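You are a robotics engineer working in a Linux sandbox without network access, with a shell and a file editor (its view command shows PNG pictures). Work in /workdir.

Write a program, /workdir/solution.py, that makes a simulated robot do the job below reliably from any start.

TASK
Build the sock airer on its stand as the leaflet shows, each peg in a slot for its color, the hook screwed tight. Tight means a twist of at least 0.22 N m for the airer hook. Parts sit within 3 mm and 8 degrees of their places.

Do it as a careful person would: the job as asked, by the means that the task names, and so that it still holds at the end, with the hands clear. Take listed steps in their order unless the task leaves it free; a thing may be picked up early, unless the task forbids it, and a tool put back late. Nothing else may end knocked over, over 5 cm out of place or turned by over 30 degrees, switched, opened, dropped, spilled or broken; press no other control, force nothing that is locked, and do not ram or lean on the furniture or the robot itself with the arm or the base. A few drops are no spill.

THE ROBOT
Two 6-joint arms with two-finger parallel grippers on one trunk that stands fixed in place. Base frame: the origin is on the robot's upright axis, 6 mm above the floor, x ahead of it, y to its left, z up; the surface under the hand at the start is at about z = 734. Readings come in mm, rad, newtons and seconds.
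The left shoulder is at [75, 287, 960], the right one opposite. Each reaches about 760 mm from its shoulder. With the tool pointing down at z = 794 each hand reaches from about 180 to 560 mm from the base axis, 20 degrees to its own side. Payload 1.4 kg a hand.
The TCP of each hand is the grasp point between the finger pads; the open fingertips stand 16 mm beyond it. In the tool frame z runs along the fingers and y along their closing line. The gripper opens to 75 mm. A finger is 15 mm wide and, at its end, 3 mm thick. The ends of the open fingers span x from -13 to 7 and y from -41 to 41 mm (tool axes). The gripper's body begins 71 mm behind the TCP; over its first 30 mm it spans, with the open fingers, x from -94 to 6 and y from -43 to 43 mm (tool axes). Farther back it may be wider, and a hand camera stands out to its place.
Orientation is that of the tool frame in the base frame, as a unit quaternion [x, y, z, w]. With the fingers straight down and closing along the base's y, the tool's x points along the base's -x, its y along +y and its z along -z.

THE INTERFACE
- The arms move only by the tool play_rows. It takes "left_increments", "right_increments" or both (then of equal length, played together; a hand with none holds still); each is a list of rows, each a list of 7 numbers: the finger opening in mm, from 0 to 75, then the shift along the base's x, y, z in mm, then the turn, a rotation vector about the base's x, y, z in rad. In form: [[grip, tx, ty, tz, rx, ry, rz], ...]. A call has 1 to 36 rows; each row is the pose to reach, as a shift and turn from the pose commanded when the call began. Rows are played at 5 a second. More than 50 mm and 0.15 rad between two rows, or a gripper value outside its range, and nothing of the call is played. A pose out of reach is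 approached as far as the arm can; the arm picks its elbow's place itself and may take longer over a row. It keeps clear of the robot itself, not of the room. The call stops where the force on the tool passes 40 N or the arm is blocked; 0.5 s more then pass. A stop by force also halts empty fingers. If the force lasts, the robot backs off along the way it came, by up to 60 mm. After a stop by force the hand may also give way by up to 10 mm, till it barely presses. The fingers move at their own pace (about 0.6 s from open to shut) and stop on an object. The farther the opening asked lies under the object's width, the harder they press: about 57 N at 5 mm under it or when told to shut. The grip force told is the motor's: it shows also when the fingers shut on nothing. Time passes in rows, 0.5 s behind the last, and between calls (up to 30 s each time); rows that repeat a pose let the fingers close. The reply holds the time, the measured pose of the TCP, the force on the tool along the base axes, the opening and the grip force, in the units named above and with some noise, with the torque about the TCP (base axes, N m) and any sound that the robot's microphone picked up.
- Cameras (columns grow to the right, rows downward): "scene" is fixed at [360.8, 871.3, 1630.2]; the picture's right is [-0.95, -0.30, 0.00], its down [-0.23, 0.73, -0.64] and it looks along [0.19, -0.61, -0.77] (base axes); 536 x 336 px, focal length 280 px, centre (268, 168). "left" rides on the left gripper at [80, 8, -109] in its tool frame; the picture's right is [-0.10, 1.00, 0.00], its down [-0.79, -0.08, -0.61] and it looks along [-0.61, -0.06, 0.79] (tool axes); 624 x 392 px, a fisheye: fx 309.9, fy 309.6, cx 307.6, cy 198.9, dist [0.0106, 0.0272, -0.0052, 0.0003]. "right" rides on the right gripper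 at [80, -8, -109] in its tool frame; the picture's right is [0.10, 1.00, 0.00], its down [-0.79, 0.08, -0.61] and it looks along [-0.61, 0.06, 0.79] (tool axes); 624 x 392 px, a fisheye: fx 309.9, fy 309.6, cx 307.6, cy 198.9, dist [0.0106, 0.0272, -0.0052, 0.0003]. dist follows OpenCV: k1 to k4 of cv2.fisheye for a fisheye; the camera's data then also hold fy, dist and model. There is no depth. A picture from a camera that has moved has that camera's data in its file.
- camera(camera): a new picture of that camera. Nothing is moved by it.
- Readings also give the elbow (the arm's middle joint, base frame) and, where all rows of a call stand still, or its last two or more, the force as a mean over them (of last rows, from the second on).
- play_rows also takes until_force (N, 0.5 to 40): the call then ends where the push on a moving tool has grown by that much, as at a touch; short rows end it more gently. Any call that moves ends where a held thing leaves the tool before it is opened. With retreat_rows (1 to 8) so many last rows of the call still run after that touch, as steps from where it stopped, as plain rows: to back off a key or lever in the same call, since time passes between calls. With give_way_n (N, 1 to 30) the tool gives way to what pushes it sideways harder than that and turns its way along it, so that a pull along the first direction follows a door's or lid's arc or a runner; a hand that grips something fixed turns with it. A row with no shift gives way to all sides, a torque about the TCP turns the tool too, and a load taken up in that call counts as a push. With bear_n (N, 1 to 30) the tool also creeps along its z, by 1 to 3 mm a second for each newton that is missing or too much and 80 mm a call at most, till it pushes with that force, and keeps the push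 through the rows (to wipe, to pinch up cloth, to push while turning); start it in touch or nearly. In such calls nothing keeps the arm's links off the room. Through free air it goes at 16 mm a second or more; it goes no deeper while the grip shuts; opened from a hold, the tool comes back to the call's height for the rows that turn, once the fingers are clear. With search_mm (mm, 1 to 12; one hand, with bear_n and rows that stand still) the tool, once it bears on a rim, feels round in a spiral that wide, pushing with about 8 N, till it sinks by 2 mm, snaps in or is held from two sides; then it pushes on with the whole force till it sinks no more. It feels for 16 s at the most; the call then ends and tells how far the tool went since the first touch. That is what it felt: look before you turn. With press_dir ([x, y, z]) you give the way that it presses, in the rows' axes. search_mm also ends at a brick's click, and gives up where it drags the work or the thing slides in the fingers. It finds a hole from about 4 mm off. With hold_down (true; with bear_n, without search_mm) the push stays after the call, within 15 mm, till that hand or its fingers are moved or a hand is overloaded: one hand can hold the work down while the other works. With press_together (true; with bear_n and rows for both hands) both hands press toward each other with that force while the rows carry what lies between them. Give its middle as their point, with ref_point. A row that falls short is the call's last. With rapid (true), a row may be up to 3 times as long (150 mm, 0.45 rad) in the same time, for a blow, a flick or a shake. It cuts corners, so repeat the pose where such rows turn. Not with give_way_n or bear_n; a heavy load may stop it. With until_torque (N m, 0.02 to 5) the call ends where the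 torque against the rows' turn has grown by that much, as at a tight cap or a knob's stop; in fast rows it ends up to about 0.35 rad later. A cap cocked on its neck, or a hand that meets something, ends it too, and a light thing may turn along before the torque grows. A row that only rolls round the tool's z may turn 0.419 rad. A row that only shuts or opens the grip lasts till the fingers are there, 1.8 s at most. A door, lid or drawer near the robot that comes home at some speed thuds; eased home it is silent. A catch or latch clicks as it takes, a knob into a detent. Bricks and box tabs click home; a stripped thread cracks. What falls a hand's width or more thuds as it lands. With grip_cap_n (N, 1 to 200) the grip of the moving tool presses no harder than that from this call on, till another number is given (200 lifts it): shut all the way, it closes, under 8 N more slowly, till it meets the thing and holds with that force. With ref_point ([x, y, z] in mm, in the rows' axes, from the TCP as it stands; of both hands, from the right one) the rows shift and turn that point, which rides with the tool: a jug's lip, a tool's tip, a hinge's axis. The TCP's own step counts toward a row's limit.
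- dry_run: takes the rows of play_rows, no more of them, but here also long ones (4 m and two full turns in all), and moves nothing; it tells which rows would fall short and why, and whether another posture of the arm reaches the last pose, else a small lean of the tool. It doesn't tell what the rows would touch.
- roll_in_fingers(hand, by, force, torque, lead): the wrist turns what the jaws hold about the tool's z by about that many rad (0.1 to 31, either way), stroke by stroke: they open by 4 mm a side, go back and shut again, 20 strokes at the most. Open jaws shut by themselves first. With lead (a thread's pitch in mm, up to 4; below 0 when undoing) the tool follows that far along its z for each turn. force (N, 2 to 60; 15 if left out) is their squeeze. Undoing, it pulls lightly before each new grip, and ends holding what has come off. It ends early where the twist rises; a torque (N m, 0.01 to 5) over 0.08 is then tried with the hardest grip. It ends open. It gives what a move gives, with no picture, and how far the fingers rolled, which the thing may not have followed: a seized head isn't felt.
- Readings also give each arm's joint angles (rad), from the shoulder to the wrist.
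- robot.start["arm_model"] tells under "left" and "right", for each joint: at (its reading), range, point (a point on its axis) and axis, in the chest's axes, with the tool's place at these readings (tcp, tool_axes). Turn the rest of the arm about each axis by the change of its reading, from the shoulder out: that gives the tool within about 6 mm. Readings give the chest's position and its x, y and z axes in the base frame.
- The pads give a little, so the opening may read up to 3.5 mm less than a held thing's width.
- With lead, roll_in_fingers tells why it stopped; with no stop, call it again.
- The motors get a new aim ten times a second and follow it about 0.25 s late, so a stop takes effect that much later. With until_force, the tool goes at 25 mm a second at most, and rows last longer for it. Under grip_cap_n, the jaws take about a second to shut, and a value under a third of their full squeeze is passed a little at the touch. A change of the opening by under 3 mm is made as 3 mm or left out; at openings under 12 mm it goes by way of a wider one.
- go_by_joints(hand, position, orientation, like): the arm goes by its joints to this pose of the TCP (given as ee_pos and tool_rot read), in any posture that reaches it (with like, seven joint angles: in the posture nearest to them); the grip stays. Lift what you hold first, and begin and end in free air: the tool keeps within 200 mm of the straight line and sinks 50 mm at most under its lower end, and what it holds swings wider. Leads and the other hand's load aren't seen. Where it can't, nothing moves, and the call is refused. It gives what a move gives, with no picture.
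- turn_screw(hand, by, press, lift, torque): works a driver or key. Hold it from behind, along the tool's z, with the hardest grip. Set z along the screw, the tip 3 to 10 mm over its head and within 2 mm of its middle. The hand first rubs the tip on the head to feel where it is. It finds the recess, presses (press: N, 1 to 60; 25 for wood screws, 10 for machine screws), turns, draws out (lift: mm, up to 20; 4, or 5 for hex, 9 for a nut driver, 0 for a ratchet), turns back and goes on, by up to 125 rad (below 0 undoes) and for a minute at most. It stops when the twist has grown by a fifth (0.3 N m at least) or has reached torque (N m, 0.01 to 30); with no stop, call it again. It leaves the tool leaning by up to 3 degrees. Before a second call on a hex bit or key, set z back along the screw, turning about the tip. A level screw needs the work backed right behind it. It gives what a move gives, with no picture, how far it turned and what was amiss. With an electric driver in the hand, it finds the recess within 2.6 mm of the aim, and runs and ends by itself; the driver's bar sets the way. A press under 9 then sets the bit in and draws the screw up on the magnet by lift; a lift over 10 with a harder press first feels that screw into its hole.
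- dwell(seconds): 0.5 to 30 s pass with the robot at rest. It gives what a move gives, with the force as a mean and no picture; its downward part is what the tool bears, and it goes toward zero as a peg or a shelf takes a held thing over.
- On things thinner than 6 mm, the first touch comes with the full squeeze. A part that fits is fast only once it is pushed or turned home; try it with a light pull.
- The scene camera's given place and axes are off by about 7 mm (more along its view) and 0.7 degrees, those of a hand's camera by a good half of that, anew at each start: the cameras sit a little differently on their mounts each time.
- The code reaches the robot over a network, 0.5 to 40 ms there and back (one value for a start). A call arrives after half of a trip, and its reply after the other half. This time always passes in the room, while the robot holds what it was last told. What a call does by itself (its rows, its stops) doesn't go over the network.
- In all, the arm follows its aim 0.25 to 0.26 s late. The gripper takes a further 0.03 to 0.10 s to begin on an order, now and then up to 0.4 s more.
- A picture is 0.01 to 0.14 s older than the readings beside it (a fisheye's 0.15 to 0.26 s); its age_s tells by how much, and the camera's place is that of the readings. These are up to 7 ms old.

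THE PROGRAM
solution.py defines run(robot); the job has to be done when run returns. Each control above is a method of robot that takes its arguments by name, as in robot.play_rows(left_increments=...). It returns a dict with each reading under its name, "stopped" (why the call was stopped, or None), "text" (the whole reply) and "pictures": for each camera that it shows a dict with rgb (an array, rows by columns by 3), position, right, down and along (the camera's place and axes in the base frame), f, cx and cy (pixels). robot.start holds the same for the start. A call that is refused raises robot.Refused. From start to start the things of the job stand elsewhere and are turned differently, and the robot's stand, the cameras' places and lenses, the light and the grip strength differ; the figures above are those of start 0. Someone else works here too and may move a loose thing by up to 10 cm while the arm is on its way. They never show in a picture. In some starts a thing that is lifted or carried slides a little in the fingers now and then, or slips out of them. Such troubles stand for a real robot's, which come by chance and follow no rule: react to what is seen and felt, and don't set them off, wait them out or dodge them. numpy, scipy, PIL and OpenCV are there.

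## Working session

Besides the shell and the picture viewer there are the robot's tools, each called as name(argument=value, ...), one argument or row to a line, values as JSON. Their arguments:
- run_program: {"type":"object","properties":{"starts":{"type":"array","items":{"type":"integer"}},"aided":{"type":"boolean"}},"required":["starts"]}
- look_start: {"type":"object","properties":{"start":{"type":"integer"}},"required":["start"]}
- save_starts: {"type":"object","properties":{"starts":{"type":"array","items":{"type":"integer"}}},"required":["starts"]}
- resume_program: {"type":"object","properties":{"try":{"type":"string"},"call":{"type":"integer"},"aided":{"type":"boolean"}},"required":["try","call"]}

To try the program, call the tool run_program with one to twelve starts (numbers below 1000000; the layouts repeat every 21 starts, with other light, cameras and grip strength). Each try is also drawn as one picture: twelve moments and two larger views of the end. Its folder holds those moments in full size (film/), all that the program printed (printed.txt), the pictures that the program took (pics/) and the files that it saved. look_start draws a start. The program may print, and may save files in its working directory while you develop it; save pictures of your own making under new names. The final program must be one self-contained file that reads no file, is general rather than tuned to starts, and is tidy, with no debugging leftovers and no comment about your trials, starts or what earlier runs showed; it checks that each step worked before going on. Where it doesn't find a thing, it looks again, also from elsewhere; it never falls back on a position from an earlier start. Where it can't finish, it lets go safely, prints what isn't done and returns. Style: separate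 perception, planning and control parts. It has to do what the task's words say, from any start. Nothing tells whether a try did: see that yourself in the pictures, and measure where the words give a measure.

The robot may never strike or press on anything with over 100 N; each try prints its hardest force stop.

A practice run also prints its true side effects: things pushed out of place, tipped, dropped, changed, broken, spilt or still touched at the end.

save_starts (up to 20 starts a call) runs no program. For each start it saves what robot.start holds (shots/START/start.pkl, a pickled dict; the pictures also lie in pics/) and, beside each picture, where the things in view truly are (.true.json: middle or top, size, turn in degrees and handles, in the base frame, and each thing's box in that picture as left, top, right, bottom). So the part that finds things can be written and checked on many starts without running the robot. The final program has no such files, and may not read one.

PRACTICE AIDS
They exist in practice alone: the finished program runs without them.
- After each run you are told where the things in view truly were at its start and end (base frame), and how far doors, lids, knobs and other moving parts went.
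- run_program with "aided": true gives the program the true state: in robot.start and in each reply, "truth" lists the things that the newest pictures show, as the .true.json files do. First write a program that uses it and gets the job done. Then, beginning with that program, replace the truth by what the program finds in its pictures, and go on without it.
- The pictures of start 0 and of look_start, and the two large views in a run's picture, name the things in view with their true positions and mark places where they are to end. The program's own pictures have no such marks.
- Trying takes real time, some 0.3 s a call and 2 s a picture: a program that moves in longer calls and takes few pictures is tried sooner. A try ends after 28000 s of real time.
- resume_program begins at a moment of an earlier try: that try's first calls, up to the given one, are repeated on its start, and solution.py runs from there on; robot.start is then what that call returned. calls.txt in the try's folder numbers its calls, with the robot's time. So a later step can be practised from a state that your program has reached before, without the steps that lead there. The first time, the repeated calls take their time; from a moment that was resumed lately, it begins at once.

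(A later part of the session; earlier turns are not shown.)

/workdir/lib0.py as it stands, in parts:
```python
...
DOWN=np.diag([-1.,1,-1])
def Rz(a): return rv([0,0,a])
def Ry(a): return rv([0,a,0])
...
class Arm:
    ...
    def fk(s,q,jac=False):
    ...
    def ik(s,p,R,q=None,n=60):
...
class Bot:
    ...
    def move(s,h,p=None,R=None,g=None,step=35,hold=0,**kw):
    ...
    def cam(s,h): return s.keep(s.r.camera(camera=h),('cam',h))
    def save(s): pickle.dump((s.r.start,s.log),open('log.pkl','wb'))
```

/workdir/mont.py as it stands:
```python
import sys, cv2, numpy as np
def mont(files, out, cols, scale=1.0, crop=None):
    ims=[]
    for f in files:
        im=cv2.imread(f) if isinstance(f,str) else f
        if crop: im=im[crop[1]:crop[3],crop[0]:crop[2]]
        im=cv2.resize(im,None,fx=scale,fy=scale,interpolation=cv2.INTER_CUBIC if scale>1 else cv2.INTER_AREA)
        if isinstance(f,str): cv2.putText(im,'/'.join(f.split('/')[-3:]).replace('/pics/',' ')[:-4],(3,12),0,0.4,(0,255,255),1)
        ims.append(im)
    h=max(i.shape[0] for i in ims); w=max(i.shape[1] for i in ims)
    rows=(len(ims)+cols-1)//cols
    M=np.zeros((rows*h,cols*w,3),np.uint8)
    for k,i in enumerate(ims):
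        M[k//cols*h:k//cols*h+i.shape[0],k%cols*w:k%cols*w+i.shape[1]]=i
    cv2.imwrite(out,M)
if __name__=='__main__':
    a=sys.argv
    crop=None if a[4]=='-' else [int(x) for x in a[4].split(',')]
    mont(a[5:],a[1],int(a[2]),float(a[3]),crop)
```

View /workdir/v/a.png

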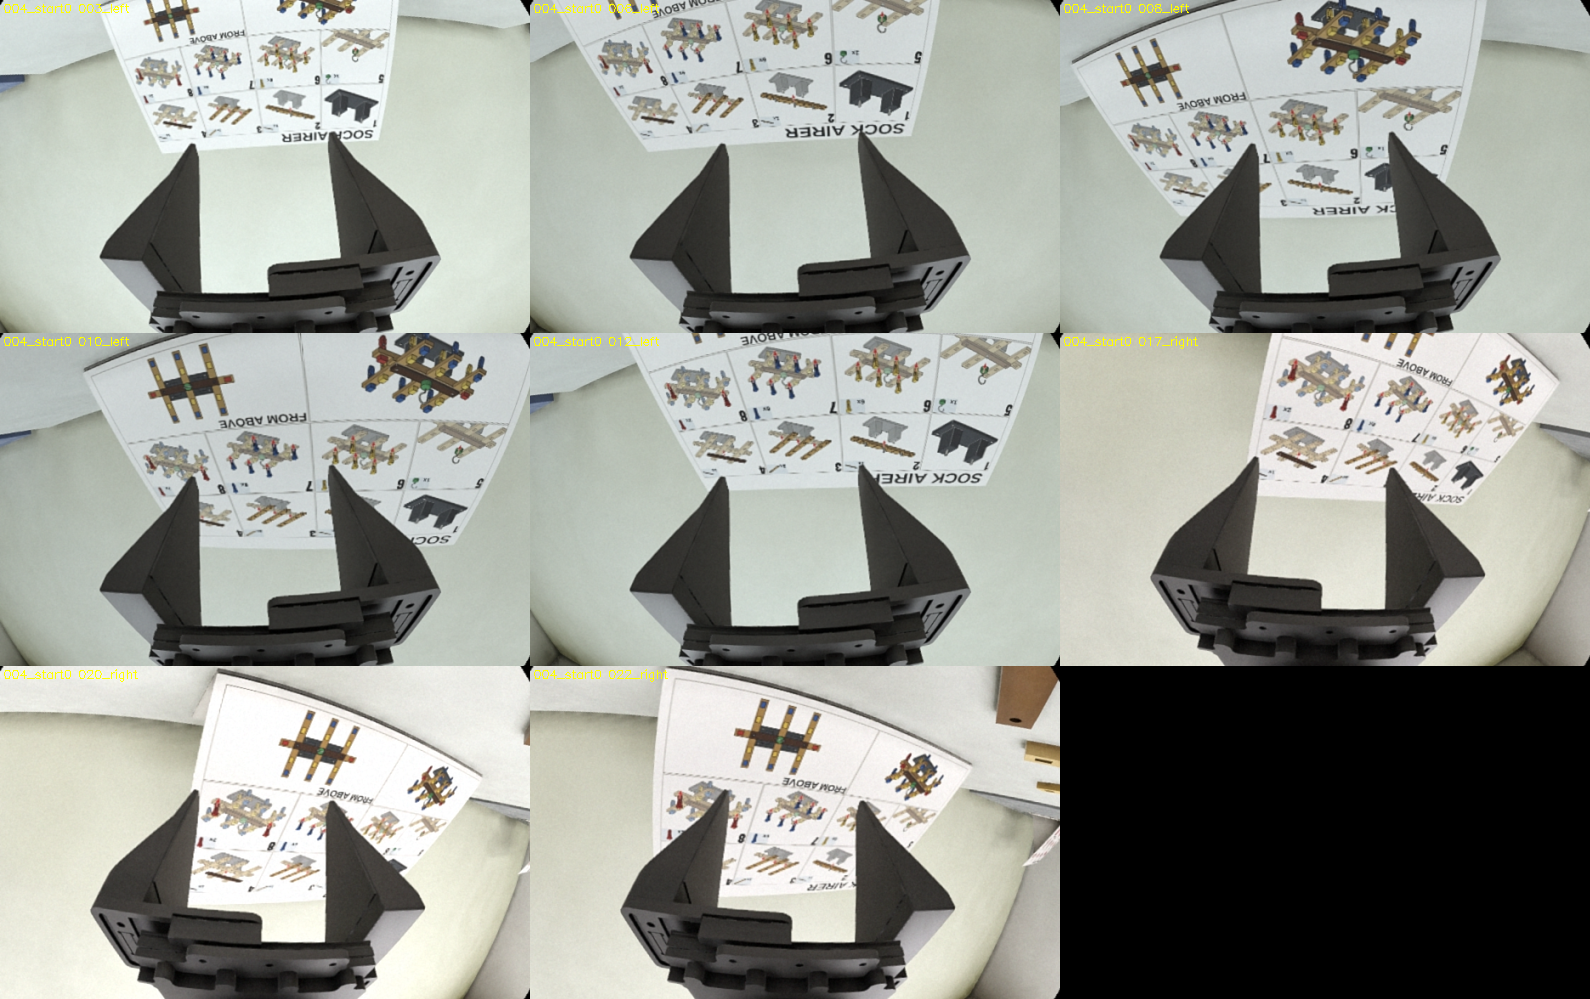

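View /workdir/runs/004_start0/film.png

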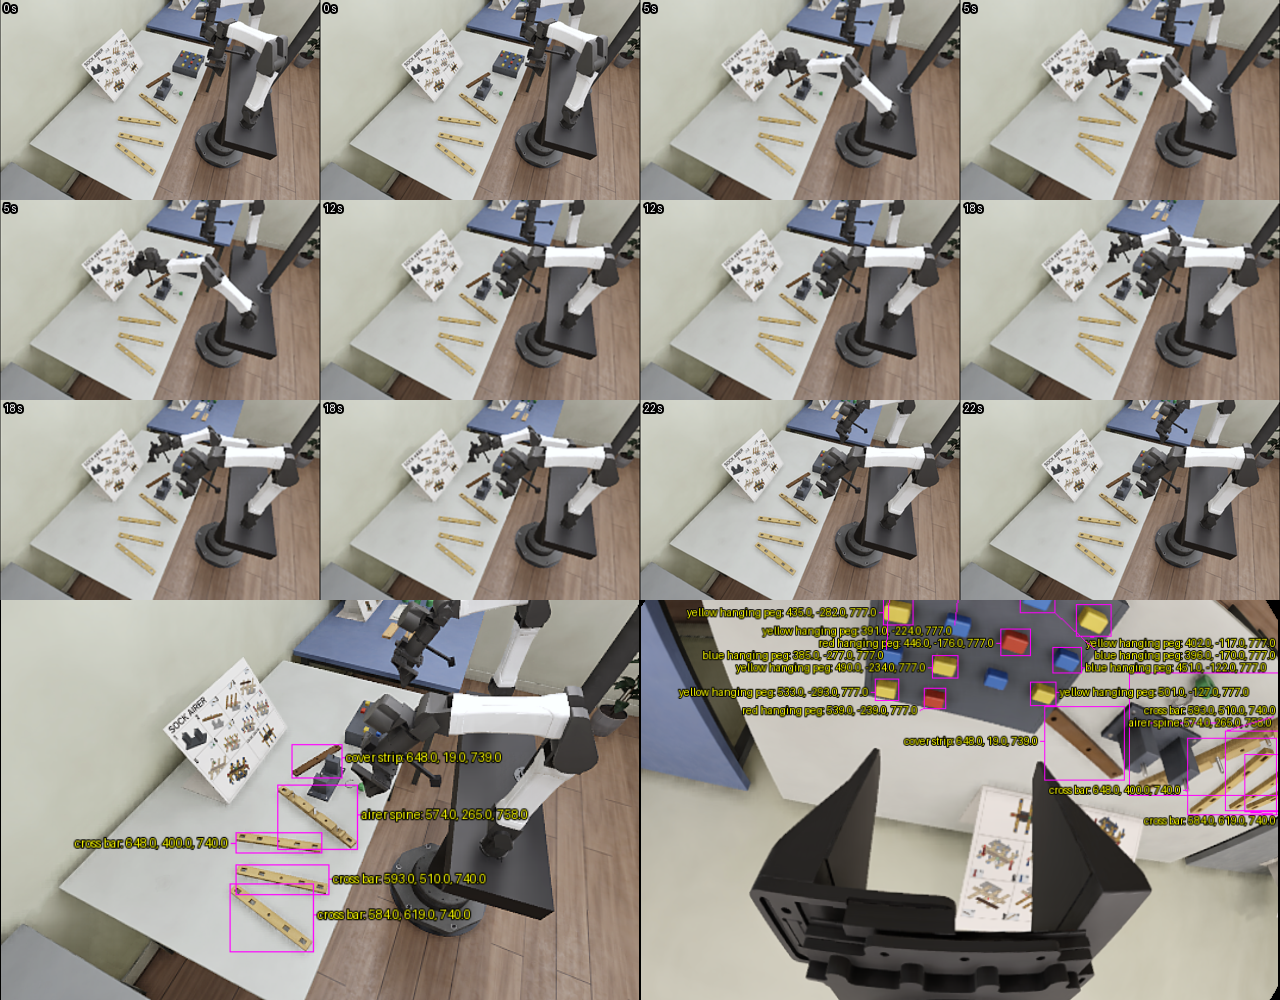

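```bash
cd /workdir; python3 - <<'E'
import cv2,numpy as np
a=cv2.imread('runs/004_start0/pics/010_left.png')[0:220,90:624][::-1,::-1]
b=cv2.imread('runs/004_start0/pics/012_left.png')[0:190,90:624][::-1,::-1]
cv2.imwrite('v/a.png',cv2.resize(np.vstack([b,a]),None,fx=3,fy=3,interpolation=cv2.INTER_LANCZOS4))
E
python3 - <<'E'
import pickle
s,log=pickle.load(open('/workdir/runs/004_start0/log.pkl','rb'))
print(log[0][2]['text']);print(log[0][2].keys());print(log[2][2]['text'][:300]);print(log[2][2].keys()); print(log[-3][2]['text'])
print([ (t['name']) for t in log[2][2]['truth']] if isinstance(log[2][2]['truth'],list) else log[2][2]['truth'])
E
```

```text
time_s: 1.9
left_ee_pos: [400.7, 249.4, 998.8]
left_tool_rot: [-0.003, 0.967, 0.001, 0.254]
left_ft_force: [-0.6, -0.3, -0.6]
left_ft_torque: [0.01, 0.03, 0.01]
left_finger_gap: 75.2
left_finger_force: 0.1
left_joint angles: [0.171, -0.024, 0.0, 1.812, 0.846, 1.66, 0.154]
left_elbow: [72.9, 298.1, 1224.1]
right_ee_pos: [333.4, -216.5, 992.1]
right_tool_rot: [0.001, 1.0, 0.006, 0.01]
right_ft_force: [-0.7, -0.8, 0.1]
right_ft_torque: [-0.02, 0.01, 0.01]
right_finger_gap: 75.2
right_finger_force: 0.0
right_joint angles: [0.253, 0.195, 0.0, 1.56, 1.365, 1.562, 0.255]
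right_elbow: [129.0, -282.0, 1219.0]
left joints allow a turn about the tool's z of: [2.269, -1.92]
chest position: [-0.1, -0.0, 960.0]
chest axes: [[1.0, 0.0, 0.0], [0.0, 1.0, 0.0], [0.0, 0.0, 1.0]]
dict_keys(['stopped', 'text', 'time_s', 'left_ee_pos', 'left_tool_rot', 'left_ft_force', 'left_ft_torque', 'left_finger_gap', 'left_finger_force', 'left_joint angles', 'left_elbow', 'right_ee_pos', 'right_tool_rot', 'right_ft_force', 'right_ft_torque', 'right_finger_gap', 'right_finger_force', 'right_joint angles', 'right_elbow', "left joints allow a turn about the tool's z of", 'chest position', 'chest axes', 'truth', 'pictures'])
taken
dict_keys(['stopped', 'text', 'taken', 'truth', 'pictures'])
time_s: 18.7
left_ee_pos: [401.2, 300.0, 1001.8]
left_tool_rot: [-0.001, 0.965, 0.001, 0.261]
left_ft_force: [0.6, 0.3, 0.5]
left_ft_torque: [-0.03, -0.03, -0.01]
left_finger_gap: 75.2
left_finger_force: 0.0
left_joint angles: [0.002, -0.052, 0.0, 1.831, 0.834, 1.574, 0.003]
left_elbow: [65.9, 300.0, 1224.0]
right_ee_pos: [750.0, -18.4, 862.9]
right_tool_rot: [-0.102, 0.811, 0.071, 0.572]
right_ft_force: [-1.7, -1.0, 0.8]
right_ft_torque: [0.05, -0.01, 0.0]
right_finger_gap: 75.2
right_finger_force: 0.1
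right_joint angles: [0.421, 1.496, 0.0, 0.29, 0.131, 1.733, 0.056]
right_elbow: [318.9, -184.0, 980.2]
right hand out of reach, approached as far as the arm can: row 3 (row 3: the arm is stretched; short by 19.0 mm and 0.017 rad)
right joints allow a turn about the tool's z of: [1.92, -0.175]
chest position: [-0.1, -0.0, 960.0]
chest axes: [[1.0, 0.0, 0.0], [0.0, 1.0, 0.0], [0.0, 0.0, 1.0]]
['airer spine', 'cross bar', 'cross bar', 'cross bar', 'cover strip', 'red hanging peg', 'red hanging peg', 'yellow hanging peg', 'yellow hanging peg', 'yellow hanging peg', 'yellow hanging peg', 'yellow hanging peg', 'yellow hanging peg', 'blue hanging peg', 'blue hanging peg', 'blue hanging peg']
```

View /workdir/v/a.png

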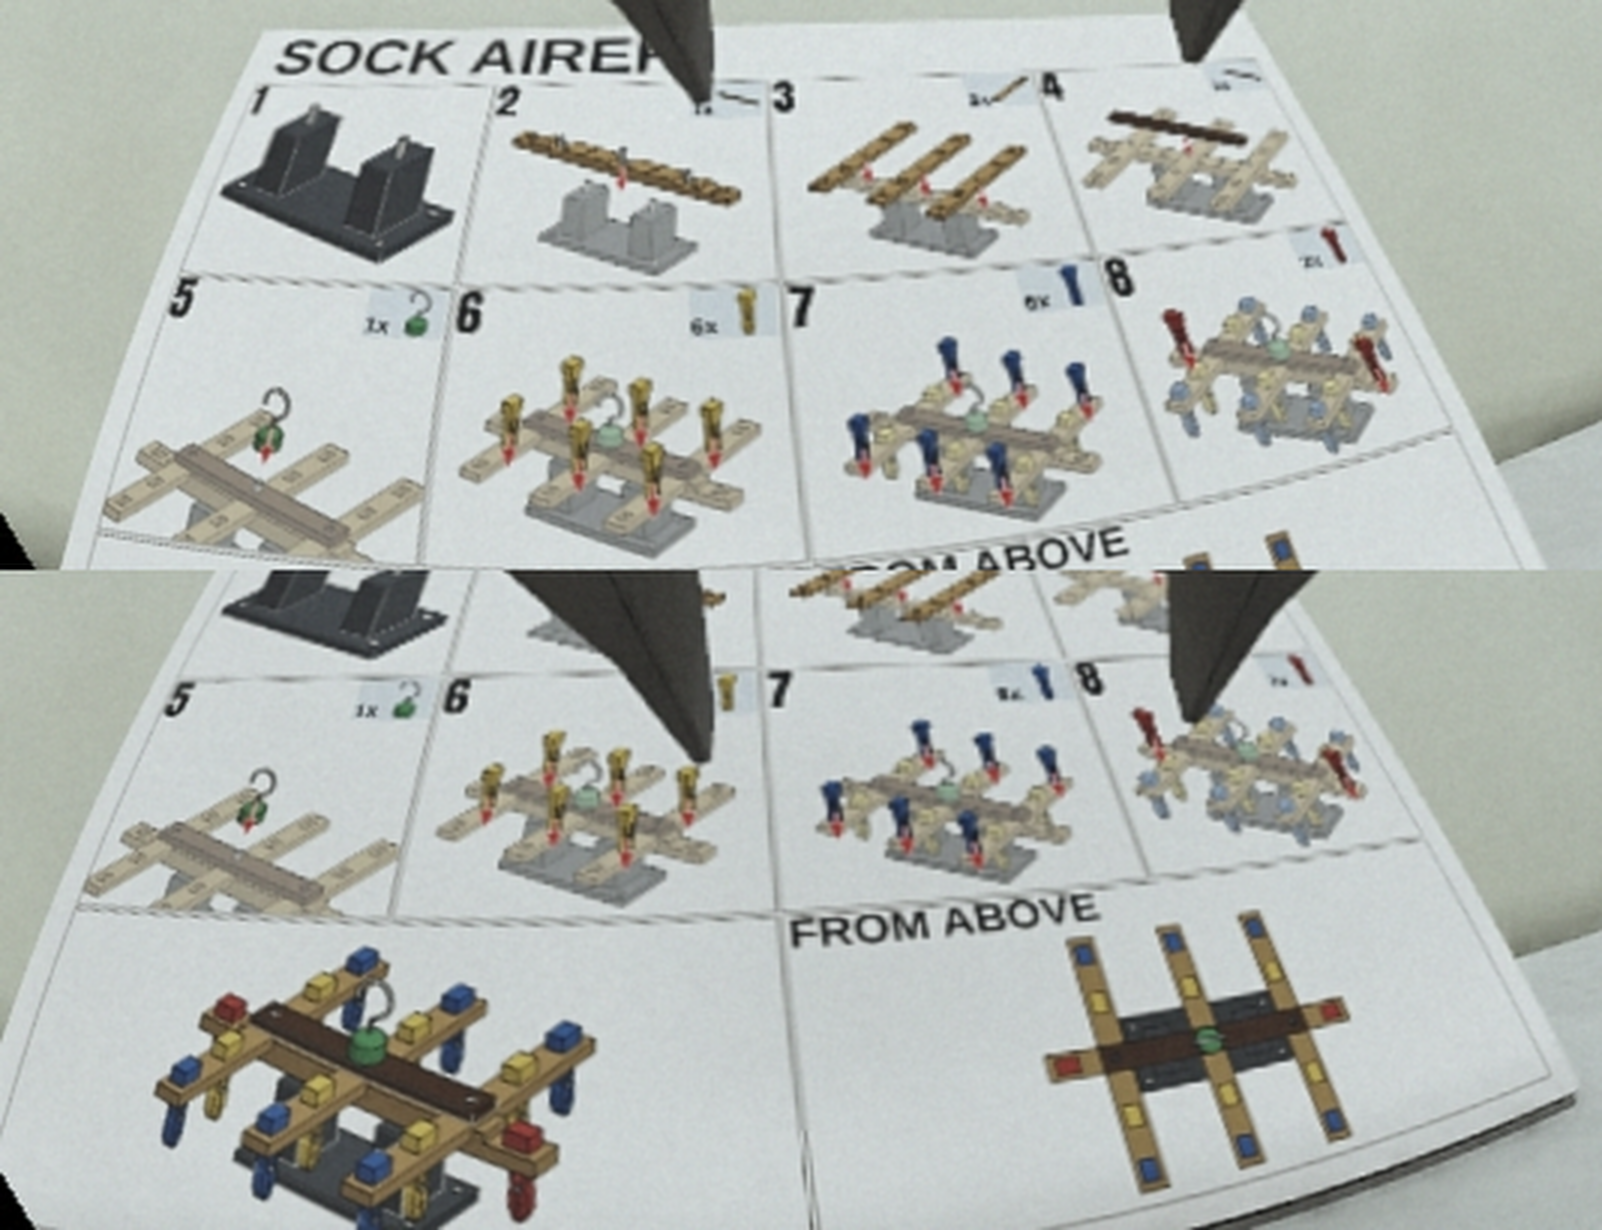

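```bash
cd /workdir; cat > solution.py <<'E'
import sys; sys.path.insert(0,'/workdir')
from lib0 import *
def run(robot):
    b=Bot(robot)
    P=lambda a,yaw=0: Rz(np.radians(yaw))@Ry(-np.radians(a))@DOWN
    def v(h,p,R):
        b.move(h,p,R,hold=1);b.cam(h)
    b.move('left',[400,150,950],P(10,-25))
    v('left',[440,70,800],P(0,-30))
    v('left',[470,80,800],P(25,-30))
    b.move('left',[470,80,880],P(25,-30))
    v('left',[580,90,870],P(30,-20))
    v('left',[540,110,870],P(20,-40))
    b.move('left',[500,250,900],P(20,-10))
    v('left',[480,310,820],P(10,-10))
    v('left',[560,280,820],P(25,-10))
    v('left',[640,240,820],P(35,-10))
    v('left',[560,500,800],P(25,20))
    v('left',[600,400,800],P(30,10))
    b.move('left',[400,300,950],P(10))
    v('right',[420,-200,900],P(0,0))
    v('right',[400,-170,840],P(0,0))
    b.move('right',[300,-170,900],P(10,0))
    v('right',[330,-170,800],P(50,0))
    v('right',[345,-170,770],P(60,0))
    b.move('right',[300,-170,900],P(30,0))
    b.move('right',[550,-100,900],P(30,20))
    v('right',[620,-60,800],P(35,20))
    b.move('right',[550,-100,900],P(30,20))
    b.save()
E
```

```text
(no output)
```

run_program(
  starts=[0],
)

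```text
start 0: the program ran to its end; ended at 32 s after 36 calls; force stops 2, the hardest at 49 N; side effects: none; picture: runs/005_start0/film.png
truly, at the start (base frame, mm): airer spine middle [574.0, 265.0, 758.0], turned -25.0 degrees; cross bar middle [584.0, 619.0, 740.0], turned -18.0 degrees; cross bar middle [648.0, 400.0, 740.0], turned 9.0 degrees; cross bar middle [593.0, 510.0, 740.0], turned 5.0 degrees; cover strip middle [648.0, 19.0, 739.0], turned -120.0 degrees; red hanging peg middle [539.0, -239.0, 777.0], turned -96.0 degrees; red hanging peg middle [446.0, -176.0, 777.0], turned -96.0 degrees; yellow hanging peg middle [402.0, -117.0, 777.0], turned -96.0 degrees; yellow hanging peg middle [391.0, -224.0, 777.0], turned -96.0 degrees; yellow hanging peg middle [435.0, -282.0, 777.0], turned -96.0 degrees; yellow hanging peg middle [501.0, -127.0, 777.0], turned -96.0 degrees; yellow hanging peg middle [490.0, -234.0, 777.0], turned -96.0 degrees; yellow hanging peg middle [533.0, -293.0, 777.0], turned -96.0 degrees; blue hanging peg middle [396.0, -170.0, 777.0], turned -96.0 degrees; blue hanging peg middle [385.0, -277.0, 777.0], turned -96.0 degrees; blue hanging peg middle [451.0, -122.0, 777.0], turned -96.0 degrees
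truly, at the end (base frame, mm): airer spine middle [574.0, 265.0, 758.0], turned -25.0 degrees; cross bar middle [584.0, 619.0, 740.0], turned -18.0 degrees; cross bar middle [648.0, 400.0, 740.0], turned 9.0 degrees; cross bar middle [593.0, 510.0, 740.0], turned 5.0 degrees; cover strip middle [648.0, 19.0, 739.0], turned -120.0 degrees; red hanging peg middle [539.0, -239.0, 777.0], turned -96.0 degrees; red hanging peg middle [446.0, -176.0, 777.0], turned -96.0 degrees; yellow hanging peg middle [402.0, -117.0, 777.0], turned -96.0 degrees; yellow hanging peg middle [391.0, -224.0, 777.0], turned -96.0 degrees; yellow hanging peg middle [435.0, -282.0, 777.0], turned -96.0 degrees; yellow hanging peg middle [501.0, -127.0, 777.0], turned -96.0 degrees; yellow hanging peg middle [490.0, -234.0, 777.0], turned -96.0 degrees; yellow hanging peg middle [533.0, -293.0, 777.0], turned -96.0 degrees; blue hanging peg middle [396.0, -170.0, 777.0], turned -96.0 degrees; blue hanging peg middle [385.0, -277.0, 777.0], turned -96.0 degrees; blue hanging peg middle [451.0, -122.0, 777.0], turned -96.0 degrees
.2] F [-1.0, 0.0, 0.1] gap 75.2 None []
left cmd [440.  70. 800.] err [0.8 1.7 0.2] [-0.1 -0.2  0.2] F [-5.0, 3.4, 1.5] gap 75.2 None []
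left cmd [470.  80. 800.] err [ 0.6 -0.4 -3.8] [0.4 0.5 0.3] F [0.3, -0.8, 0.4] gap 75.2 None []
left cmd [470.  80. 880.] err [-0.3 -0.5 -3.7] [0.4 0.5 0. ] F [-0.8, 0.5, -1.2] gap 75.2 None []
left cmd [580.  90. 870.] err [-0.8 -1.9  2.7] [-0.3 -0.6 -0.2] F [-0.6, 0.4, -0.7] gap 75.2 None []
left cmd [540. 110. 870.] err [-0.8  0.  -1.6] [0.  0.1 0.3] F [3.8, -2.6, 1.3] gap 75.2 None []
left cmd [500. 250. 900.] err [-0.5 -1.  -3.5] [ 0.2  0.3 -0.1] F [2.5, -0.1, 0.2] gap 75.2 None []
left cmd [480. 310. 820.] err [ 0.3 -3.3  2.7] [ 0.  -0.4  0.3] F [1.7, -0.2, 0.2] gap 75.2 None []
left cmd [560. 280. 820.] err [-2.5  2.4  2.3] [0.2 0.1 0.1] F [1.0, 0.5, 0.8] gap 75.2 None []
left cmd [640. 240. 820.] err [0.6 1.2 2.3] [-0.2  0.1 -0.3] F [-2.7, 0.5, -0.4] gap 75.2 None []
left cmd [560. 500. 800.] err [-1.8  0.5  1.8] [-0.  -0.3 -0.4] F [-3.0, -1.3, -0.6] gap 75.2 None []
left cmd [600. 400. 800.] err [-2.6  1.  -2.7] [-0.5  0.7 -0.3] F [1.9, 0.0, -0.5] gap 75.2 None []
left cmd [400. 300. 950.] err [ 1.2 -0.7 -4.1] [-0.2 -0.2 -0.1] F [4.2, -0.2, 0.9] gap 75.2 None []
right cmd [ 420. -200.  900.] err [-0.2  0.1  0.8] [ 0.1 -0.1  0.1] F [-2.2, 0.0, -0.6] gap 75.2 None []
right cmd [ 400. -170.  840.] err [ 2.3 -1.8  4.4] [ 0.3 -0.3  0.1] F [-0.3, 0.7, 0.5] gap 75.2 None []
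right cmd [ 300. -170.  900.] err [-2.7 -2.1  0. ] [-0.   0.8  0.2] F [1.8, -0.5, -0.1] gap 75.2 None []
right cmd [ 330. -170.  800.] err [0.1 0.3 1.8] [ 0.4 -0.4 -0.2] F [0.1, -0.1, 0.5] gap 75.2 None []
right cmd [ 345. -170.  770.] err [0.9 1.6 2.7] [ 0.4 -0.3 -0.2] F [0.5, -0.2, 1.7] gap 75.2 None []
right cmd [ 300. -170.  900.] err [ 21.   -0.7 -70.4] [ -0.3 -15.3   0.2] F [-0.2, 0.4, -2.9] gap 75.2 None []
right cmd [ 550. -100.  900.] err [-179.1  -55.8  -66.2] [  3.4 -15.6 -15.6] F [-0.1, 0.0, 2.3] gap 75.2 stopped in row 4 (right hand): the force on the tool passed its limit at 44 N (the readings are from after the stop); the commanded pose is now the measured one []
right cmd [620. -60. 800.] err [-249.5  -95.8   33.1] [  1.9 -10.7 -14.9] F [-0.7, 0.0, 0.7] gap 75.2 stopped in row 2 (right hand): the force on the tool passed its limit at 49 N (the readings are from after the stop); the commanded pose is now the measured one []
right cmd [ 550. -100.  900.] err [-249.2  -95.3   30. ] [  0.6 -11.6 -14.7] F [0.8, 1.2, 0.8] gap 75.2 None []
```

```bash
cd /workdir; python3 - <<'E'
import pickle,glob,cv2
from mont import mont
s,log=pickle.load(open('/workdir/runs/005_start0/log.pkl','rb'))
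for l in log[-6:-4]: print(l[2]['text'][-400:])
f=[x for x in sorted(glob.glob('runs/005_start0/pics/*.png')) if '000_' not in x]
print(f)
mont(f[:6],'v/a.png',2,1.3,[0,0,624,320])
mont(f[6:],'v/b.png',2,1.3,[0,0,624,280])
E
```

```text
taken
nt angles: [0.642, -0.066, 0.0, 2.719, -0.19, 2.012, 0.48]
right_elbow: [62.1, -298.0, 1223.1]
right hand out of reach, approached as far as the arm can: row 3 (row 3: the arm would meet the robot's body; short by 18.0 mm and 0.07 rad)
right joints allow a turn about the tool's z of: [1.571, -2.618]
chest position: [-0.1, -0.0, 960.0]
chest axes: [[1.0, 0.0, 0.0], [0.0, 1.0, 0.0], [0.0, 0.0, 1.0]]
['runs/005_start0/pics/003_left.png', 'runs/005_start0/pics/005_left.png', 'runs/005_start0/pics/009_left.png', 'runs/005_start0/pics/011_left.png', 'runs/005_start0/pics/015_left.png', 'runs/005_start0/pics/017_left.png', 'runs/005_start0/pics/019_left.png', 'runs/005_start0/pics/021_left.png', 'runs/005_start0/pics/024_left.png', 'runs/005_start0/pics/027_right.png', 'runs/005_start0/pics/029_right.png', 'runs/005_start0/pics/033_right.png', 'runs/005_start0/pics/035_right.png', 'runs/005_start0/pics/040_right.png']
```

View /workdir/v/a.png

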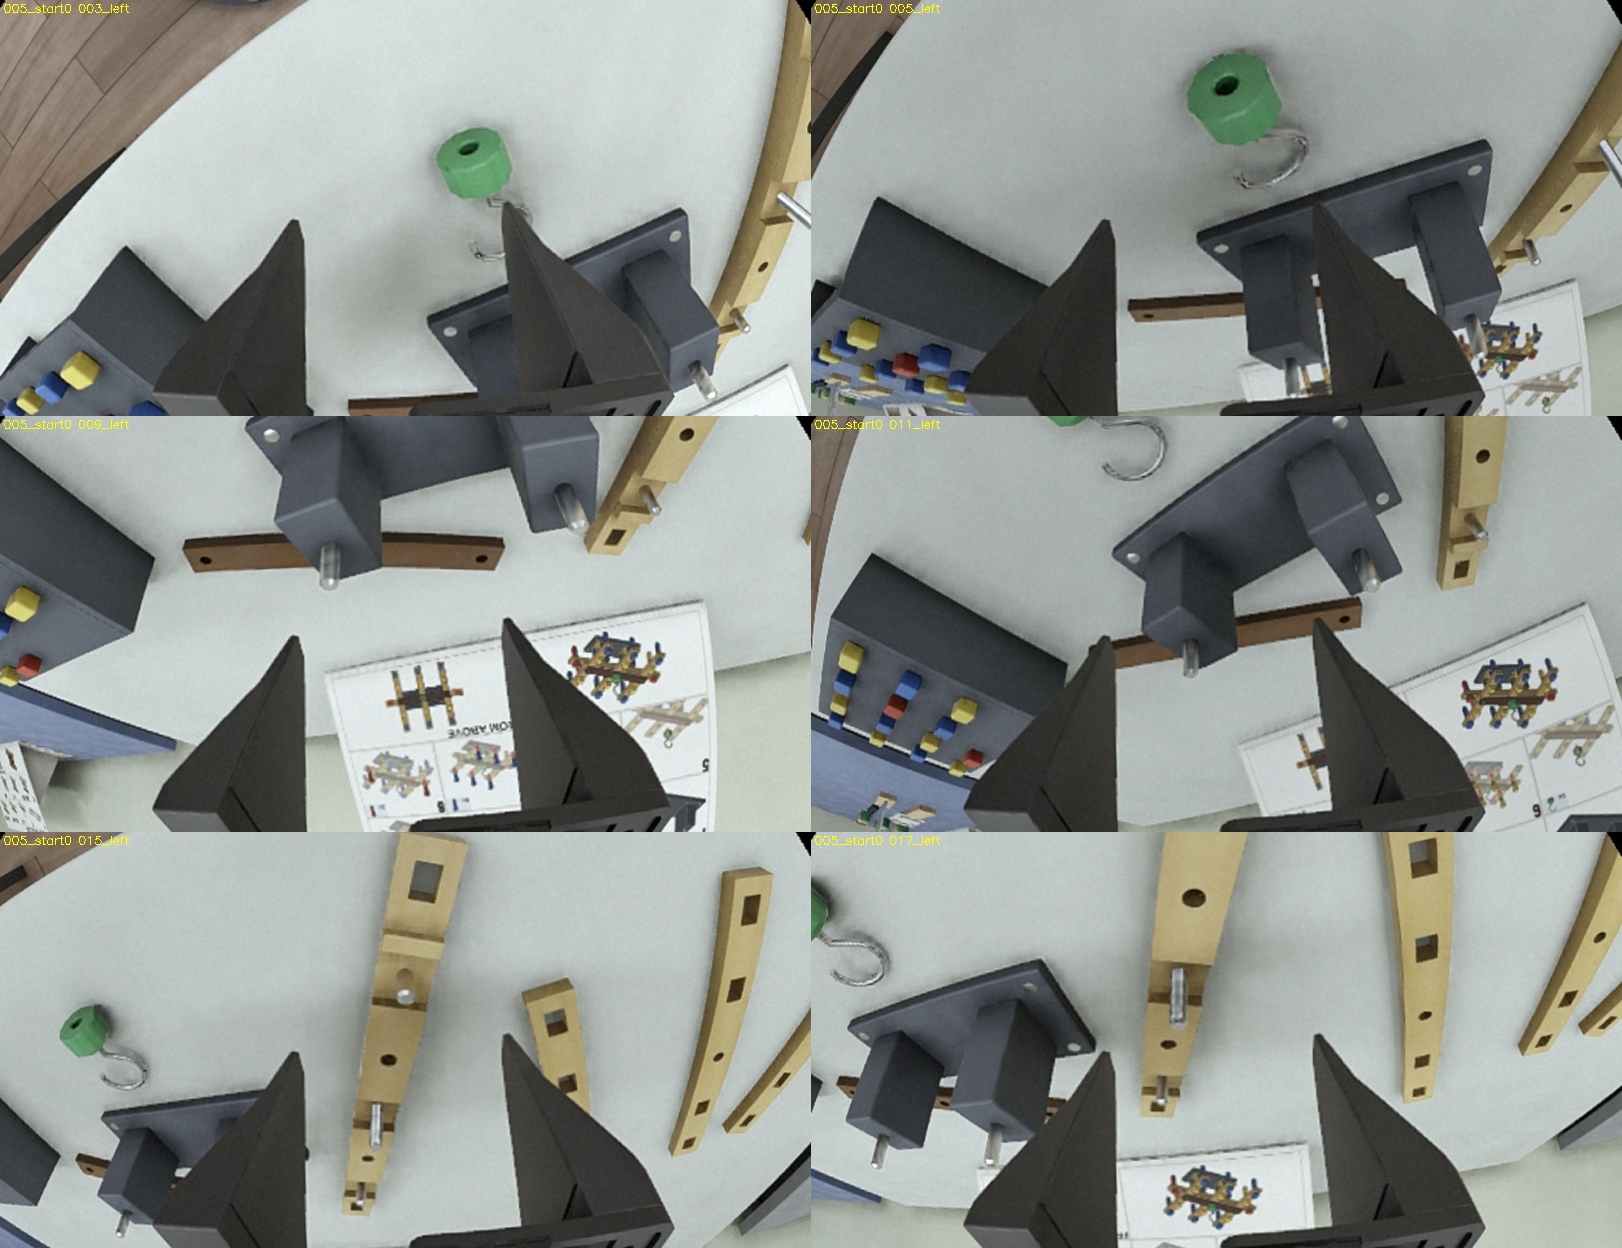

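View /workdir/v/b.png

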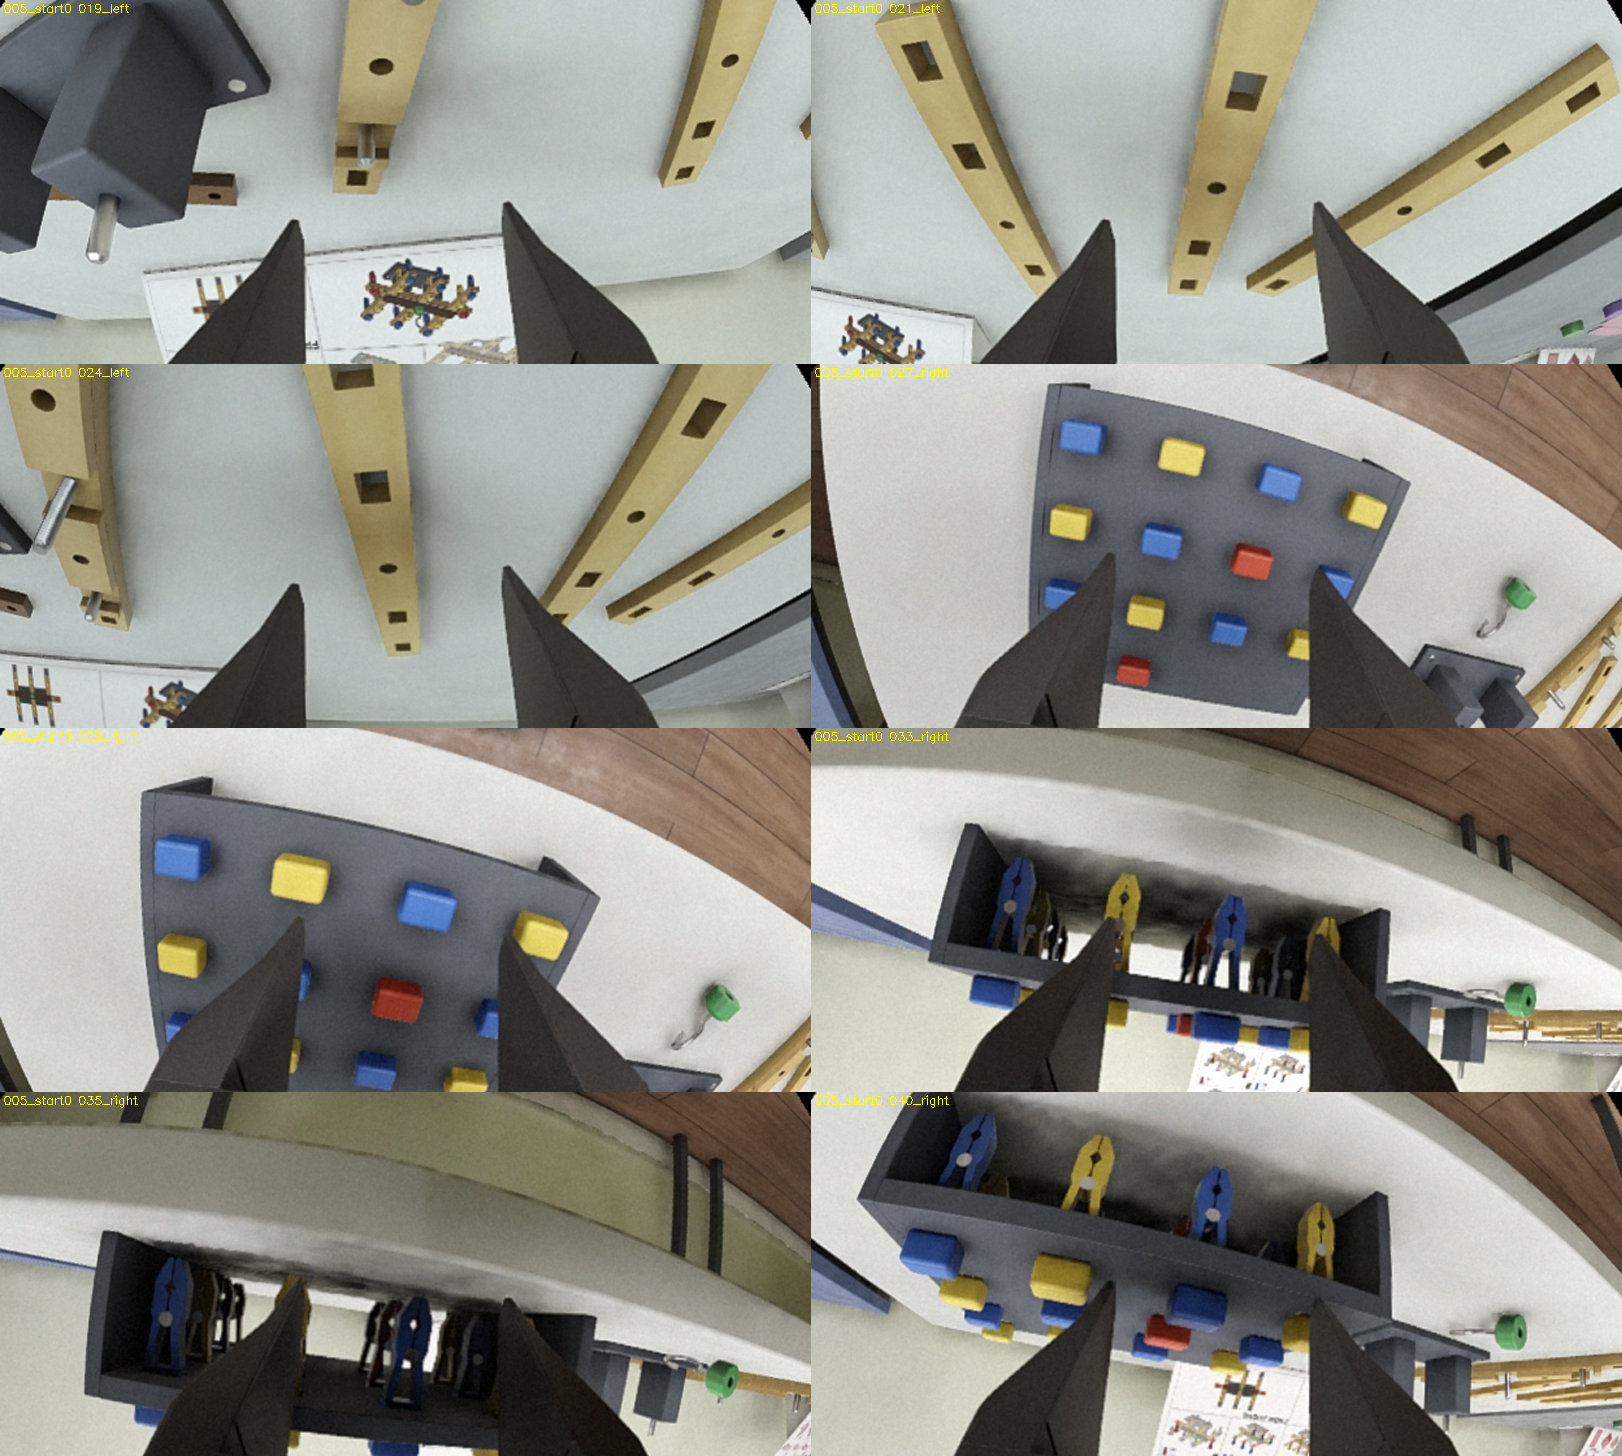

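```bash
cd /workdir; python3 - <<'E'
import pickle,glob,cv2,json,numpy as np
from mont import mont
from lib0 import *
p='runs/005_start0/pics/'
ims=[cv2.imread(p+'015_left.png')[40:200,240:400],cv2.imread(p+'019_left.png')[60:220,20:180],cv2.imread(p+'005_left.png')[20:180,260:420],cv2.imread(p+'017_left.png')[70:230,210:370],cv2.imread(p+'040_right.png')[10:170,150:310],cv2.imread(p+'017_left.png')[110:270,330:490]]
mont(ims,'v/a.png',3,3.3)
for s in [0,21,1,22,3,24]:
    t=json.load(open(f'shots/{s}/pics/000_scene.true.json'))['things']
    print(s,[(x['centre'],x['size'][0],x['yaw']) for x in t if 'peg' not in x['name']])
s,log=pickle.load(open('/workdir/runs/005_start0/log.pkl','rb'))
A={h:Arm(s,h) for h in('left','right')}
prev={h:A[h].q0 for h in A}
np.set_printoptions(precision=1,suppress=True,linewidth=200)
for (k,h),cmd,r in log[:-8]:
    if k!='move': continue
    qm=np.array(r[h+'_joint angles'])[A[h].idx]
    p,R=A[h].fk(qm)
    q,e=A[h].ik(np.array(r[h+'_ee_pos']),Rot.from_quat(r[h+'_tool_rot']).as_matrix(),qm)
    qc,e=A[h].ik(*cmd[h],qm)
    print(h,'fk err',p-r[h+'_ee_pos'],'q-qc mrad',(q-qc)*1000,'dq',np.sign(q-prev[h]).astype(int)); prev[h]=q
E
```

```text
0 [([574.0, 265.0, 758.0], 334.0, -25.0), ([584.0, 619.0, 740.0], 268.0, -18.0), ([648.0, 400.0, 740.0], 268.0, 9.0), ([593.0, 510.0, 740.0], 268.0, 5.0), ([648.0, 19.0, 739.0], 227.0, -120.0)]
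21 [([574.0, 265.0, 758.0], 334.0, -25.0), ([584.0, 619.0, 740.0], 268.0, -18.0), ([648.0, 400.0, 740.0], 268.0, 9.0), ([593.0, 510.0, 740.0], 268.0, 5.0), ([648.0, 19.0, 739.0], 227.0, -120.0)]
1 [([566.0, 324.0, 755.0], 331.0, -1.0), ([481.0, 219.0, 737.0], 266.0, 11.0), ([559.0, 590.0, 737.0], 266.0, -30.0), ([596.0, 436.0, 737.0], 266.0, 168.0), ([585.0, -79.0, 736.0], 225.0, 89.0)]
22 [([566.0, 324.0, 755.0], 331.0, -1.0), ([481.0, 219.0, 737.0], 266.0, 11.0), ([560.0, 590.0, 737.0], 266.0, -30.0), ([596.0, 436.0, 737.0], 266.0, 168.0), ([585.0, -79.0, 736.0], 225.0, 89.0)]
3 [([178.0, 646.0, 766.0], 338.0, -173.0), ([42.0, 712.0, 749.0], 272.0, 43.0), ([-3.0, 787.0, 749.0], 272.0, 50.0), ([493.0, 300.0, 748.0], 229.0, 125.0)]
24 [([178.0, 646.0, 766.0], 338.0, -173.0), ([42.0, 712.0, 749.0], 272.0, 43.0), ([-3.0, 787.0, 749.0], 272.0, 50.0), ([-97.0, 899.0, 749.0], 272.0, 17.0), ([493.0, 300.0, 748.0], 229.0, 125.0)]
left fk err [ 0.   0.5 -0. ] q-qc mrad [ 6.5 -2.6  6.  -2.   6.9  9.2] dq [-1  1 -1 -1  1 -1]
left fk err [ 0.1  0.1 -0.2] q-qc mrad [-3.8 -6.  10.  -7.8  1.1 -0.2] dq [ 1  1 -1 -1 -1  1]
left fk err [-0.6 -0.2 -0.5] q-qc mrad [  1.5  17.6 -16.9  10.9   4.9   4.7] dq [-1 -1  1 -1 -1 -1]
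left fk err [0.2 0.1 0.1] q-qc mrad [ 2.  13.1 -8.2  6.1  2.4  1.3] dq [ 1 -1 -1  1 -1 -1]
left fk err [0.3 0.5 0.6] q-qc mrad [  3.4 -15.4  21.1 -17.2  -1.    0.1] dq [-1  1 -1  1  1  1]
left fk err [ 0.3 -0.1  0.4] q-qc mrad [ 0.6 -0.6  7.2 -4.7  1.8  6. ] dq [-1  1 -1  1 -1 -1]
left fk err [0.3 0.2 0.4] q-qc mrad [ 3.4  6.7  2.9 -3.6  2.8  0.5] dq [-1 -1  1 -1  1  1]
left fk err [-0.7 -0.1 -0.4] q-qc mrad [ 7.5 -8.9  3.8 -1.7  2.4 12.9] dq [-1  1  1 -1 -1 -1]
left fk err [-0.2 -0.4 -0.4] q-qc mrad [ -3.6 -12.2  11.6   2.1   2.3  -3.9] dq [ 1  1 -1 -1 -1  1]
left fk err [-0.4  0.  -0.3] q-qc mrad [ -4.3   0.6 -10.9  11.6  -8.9  -5.5] dq [ 1  1 -1 -1  1  1]
left fk err [0.3 0.2 0. ] q-qc mrad [ -3.6 -14.2  20.7 -11.6  -7.2  -8.9] dq [-1 -1  1  1  1  1]
left fk err [-0.5  0.2 -0.3] q-qc mrad [ -5.6   5.4  -3.   10.7 -11.   -5.6] dq [ 1 -1  1 -1  1  1]
left fk err [0.1 0.1 0.2] q-qc mrad [  0.2   2.7  12.9 -19.3  -4.1  -1.4] dq [ 1 -1  1  1  1  1]
right fk err [-0.1  0.2 -0.1] q-qc mrad [-0.  -3.6  2.1 -1.  -1.5 -2. ] dq [-1  1 -1 -1  1 -1]
right fk err [0.3 0.1 0.2] q-qc mrad [-7.3 -7.2 -7.9  7.6 -3.9 -9.3] dq [ 1  1  1 -1 -1  1]
right fk err [-0.3 -0.2 -0.1] q-qc mrad [-5.8 -0.6  1.1 11.9 -7.5 -8.8] dq [ 1 -1  1 -1  1  1]
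right fk err [-0.   0.4  0.2] q-qc mrad [ 1.9 -8.1  4.1 -3.2  3.5  5. ] dq [ 1  1  1 -1  1  1]
```

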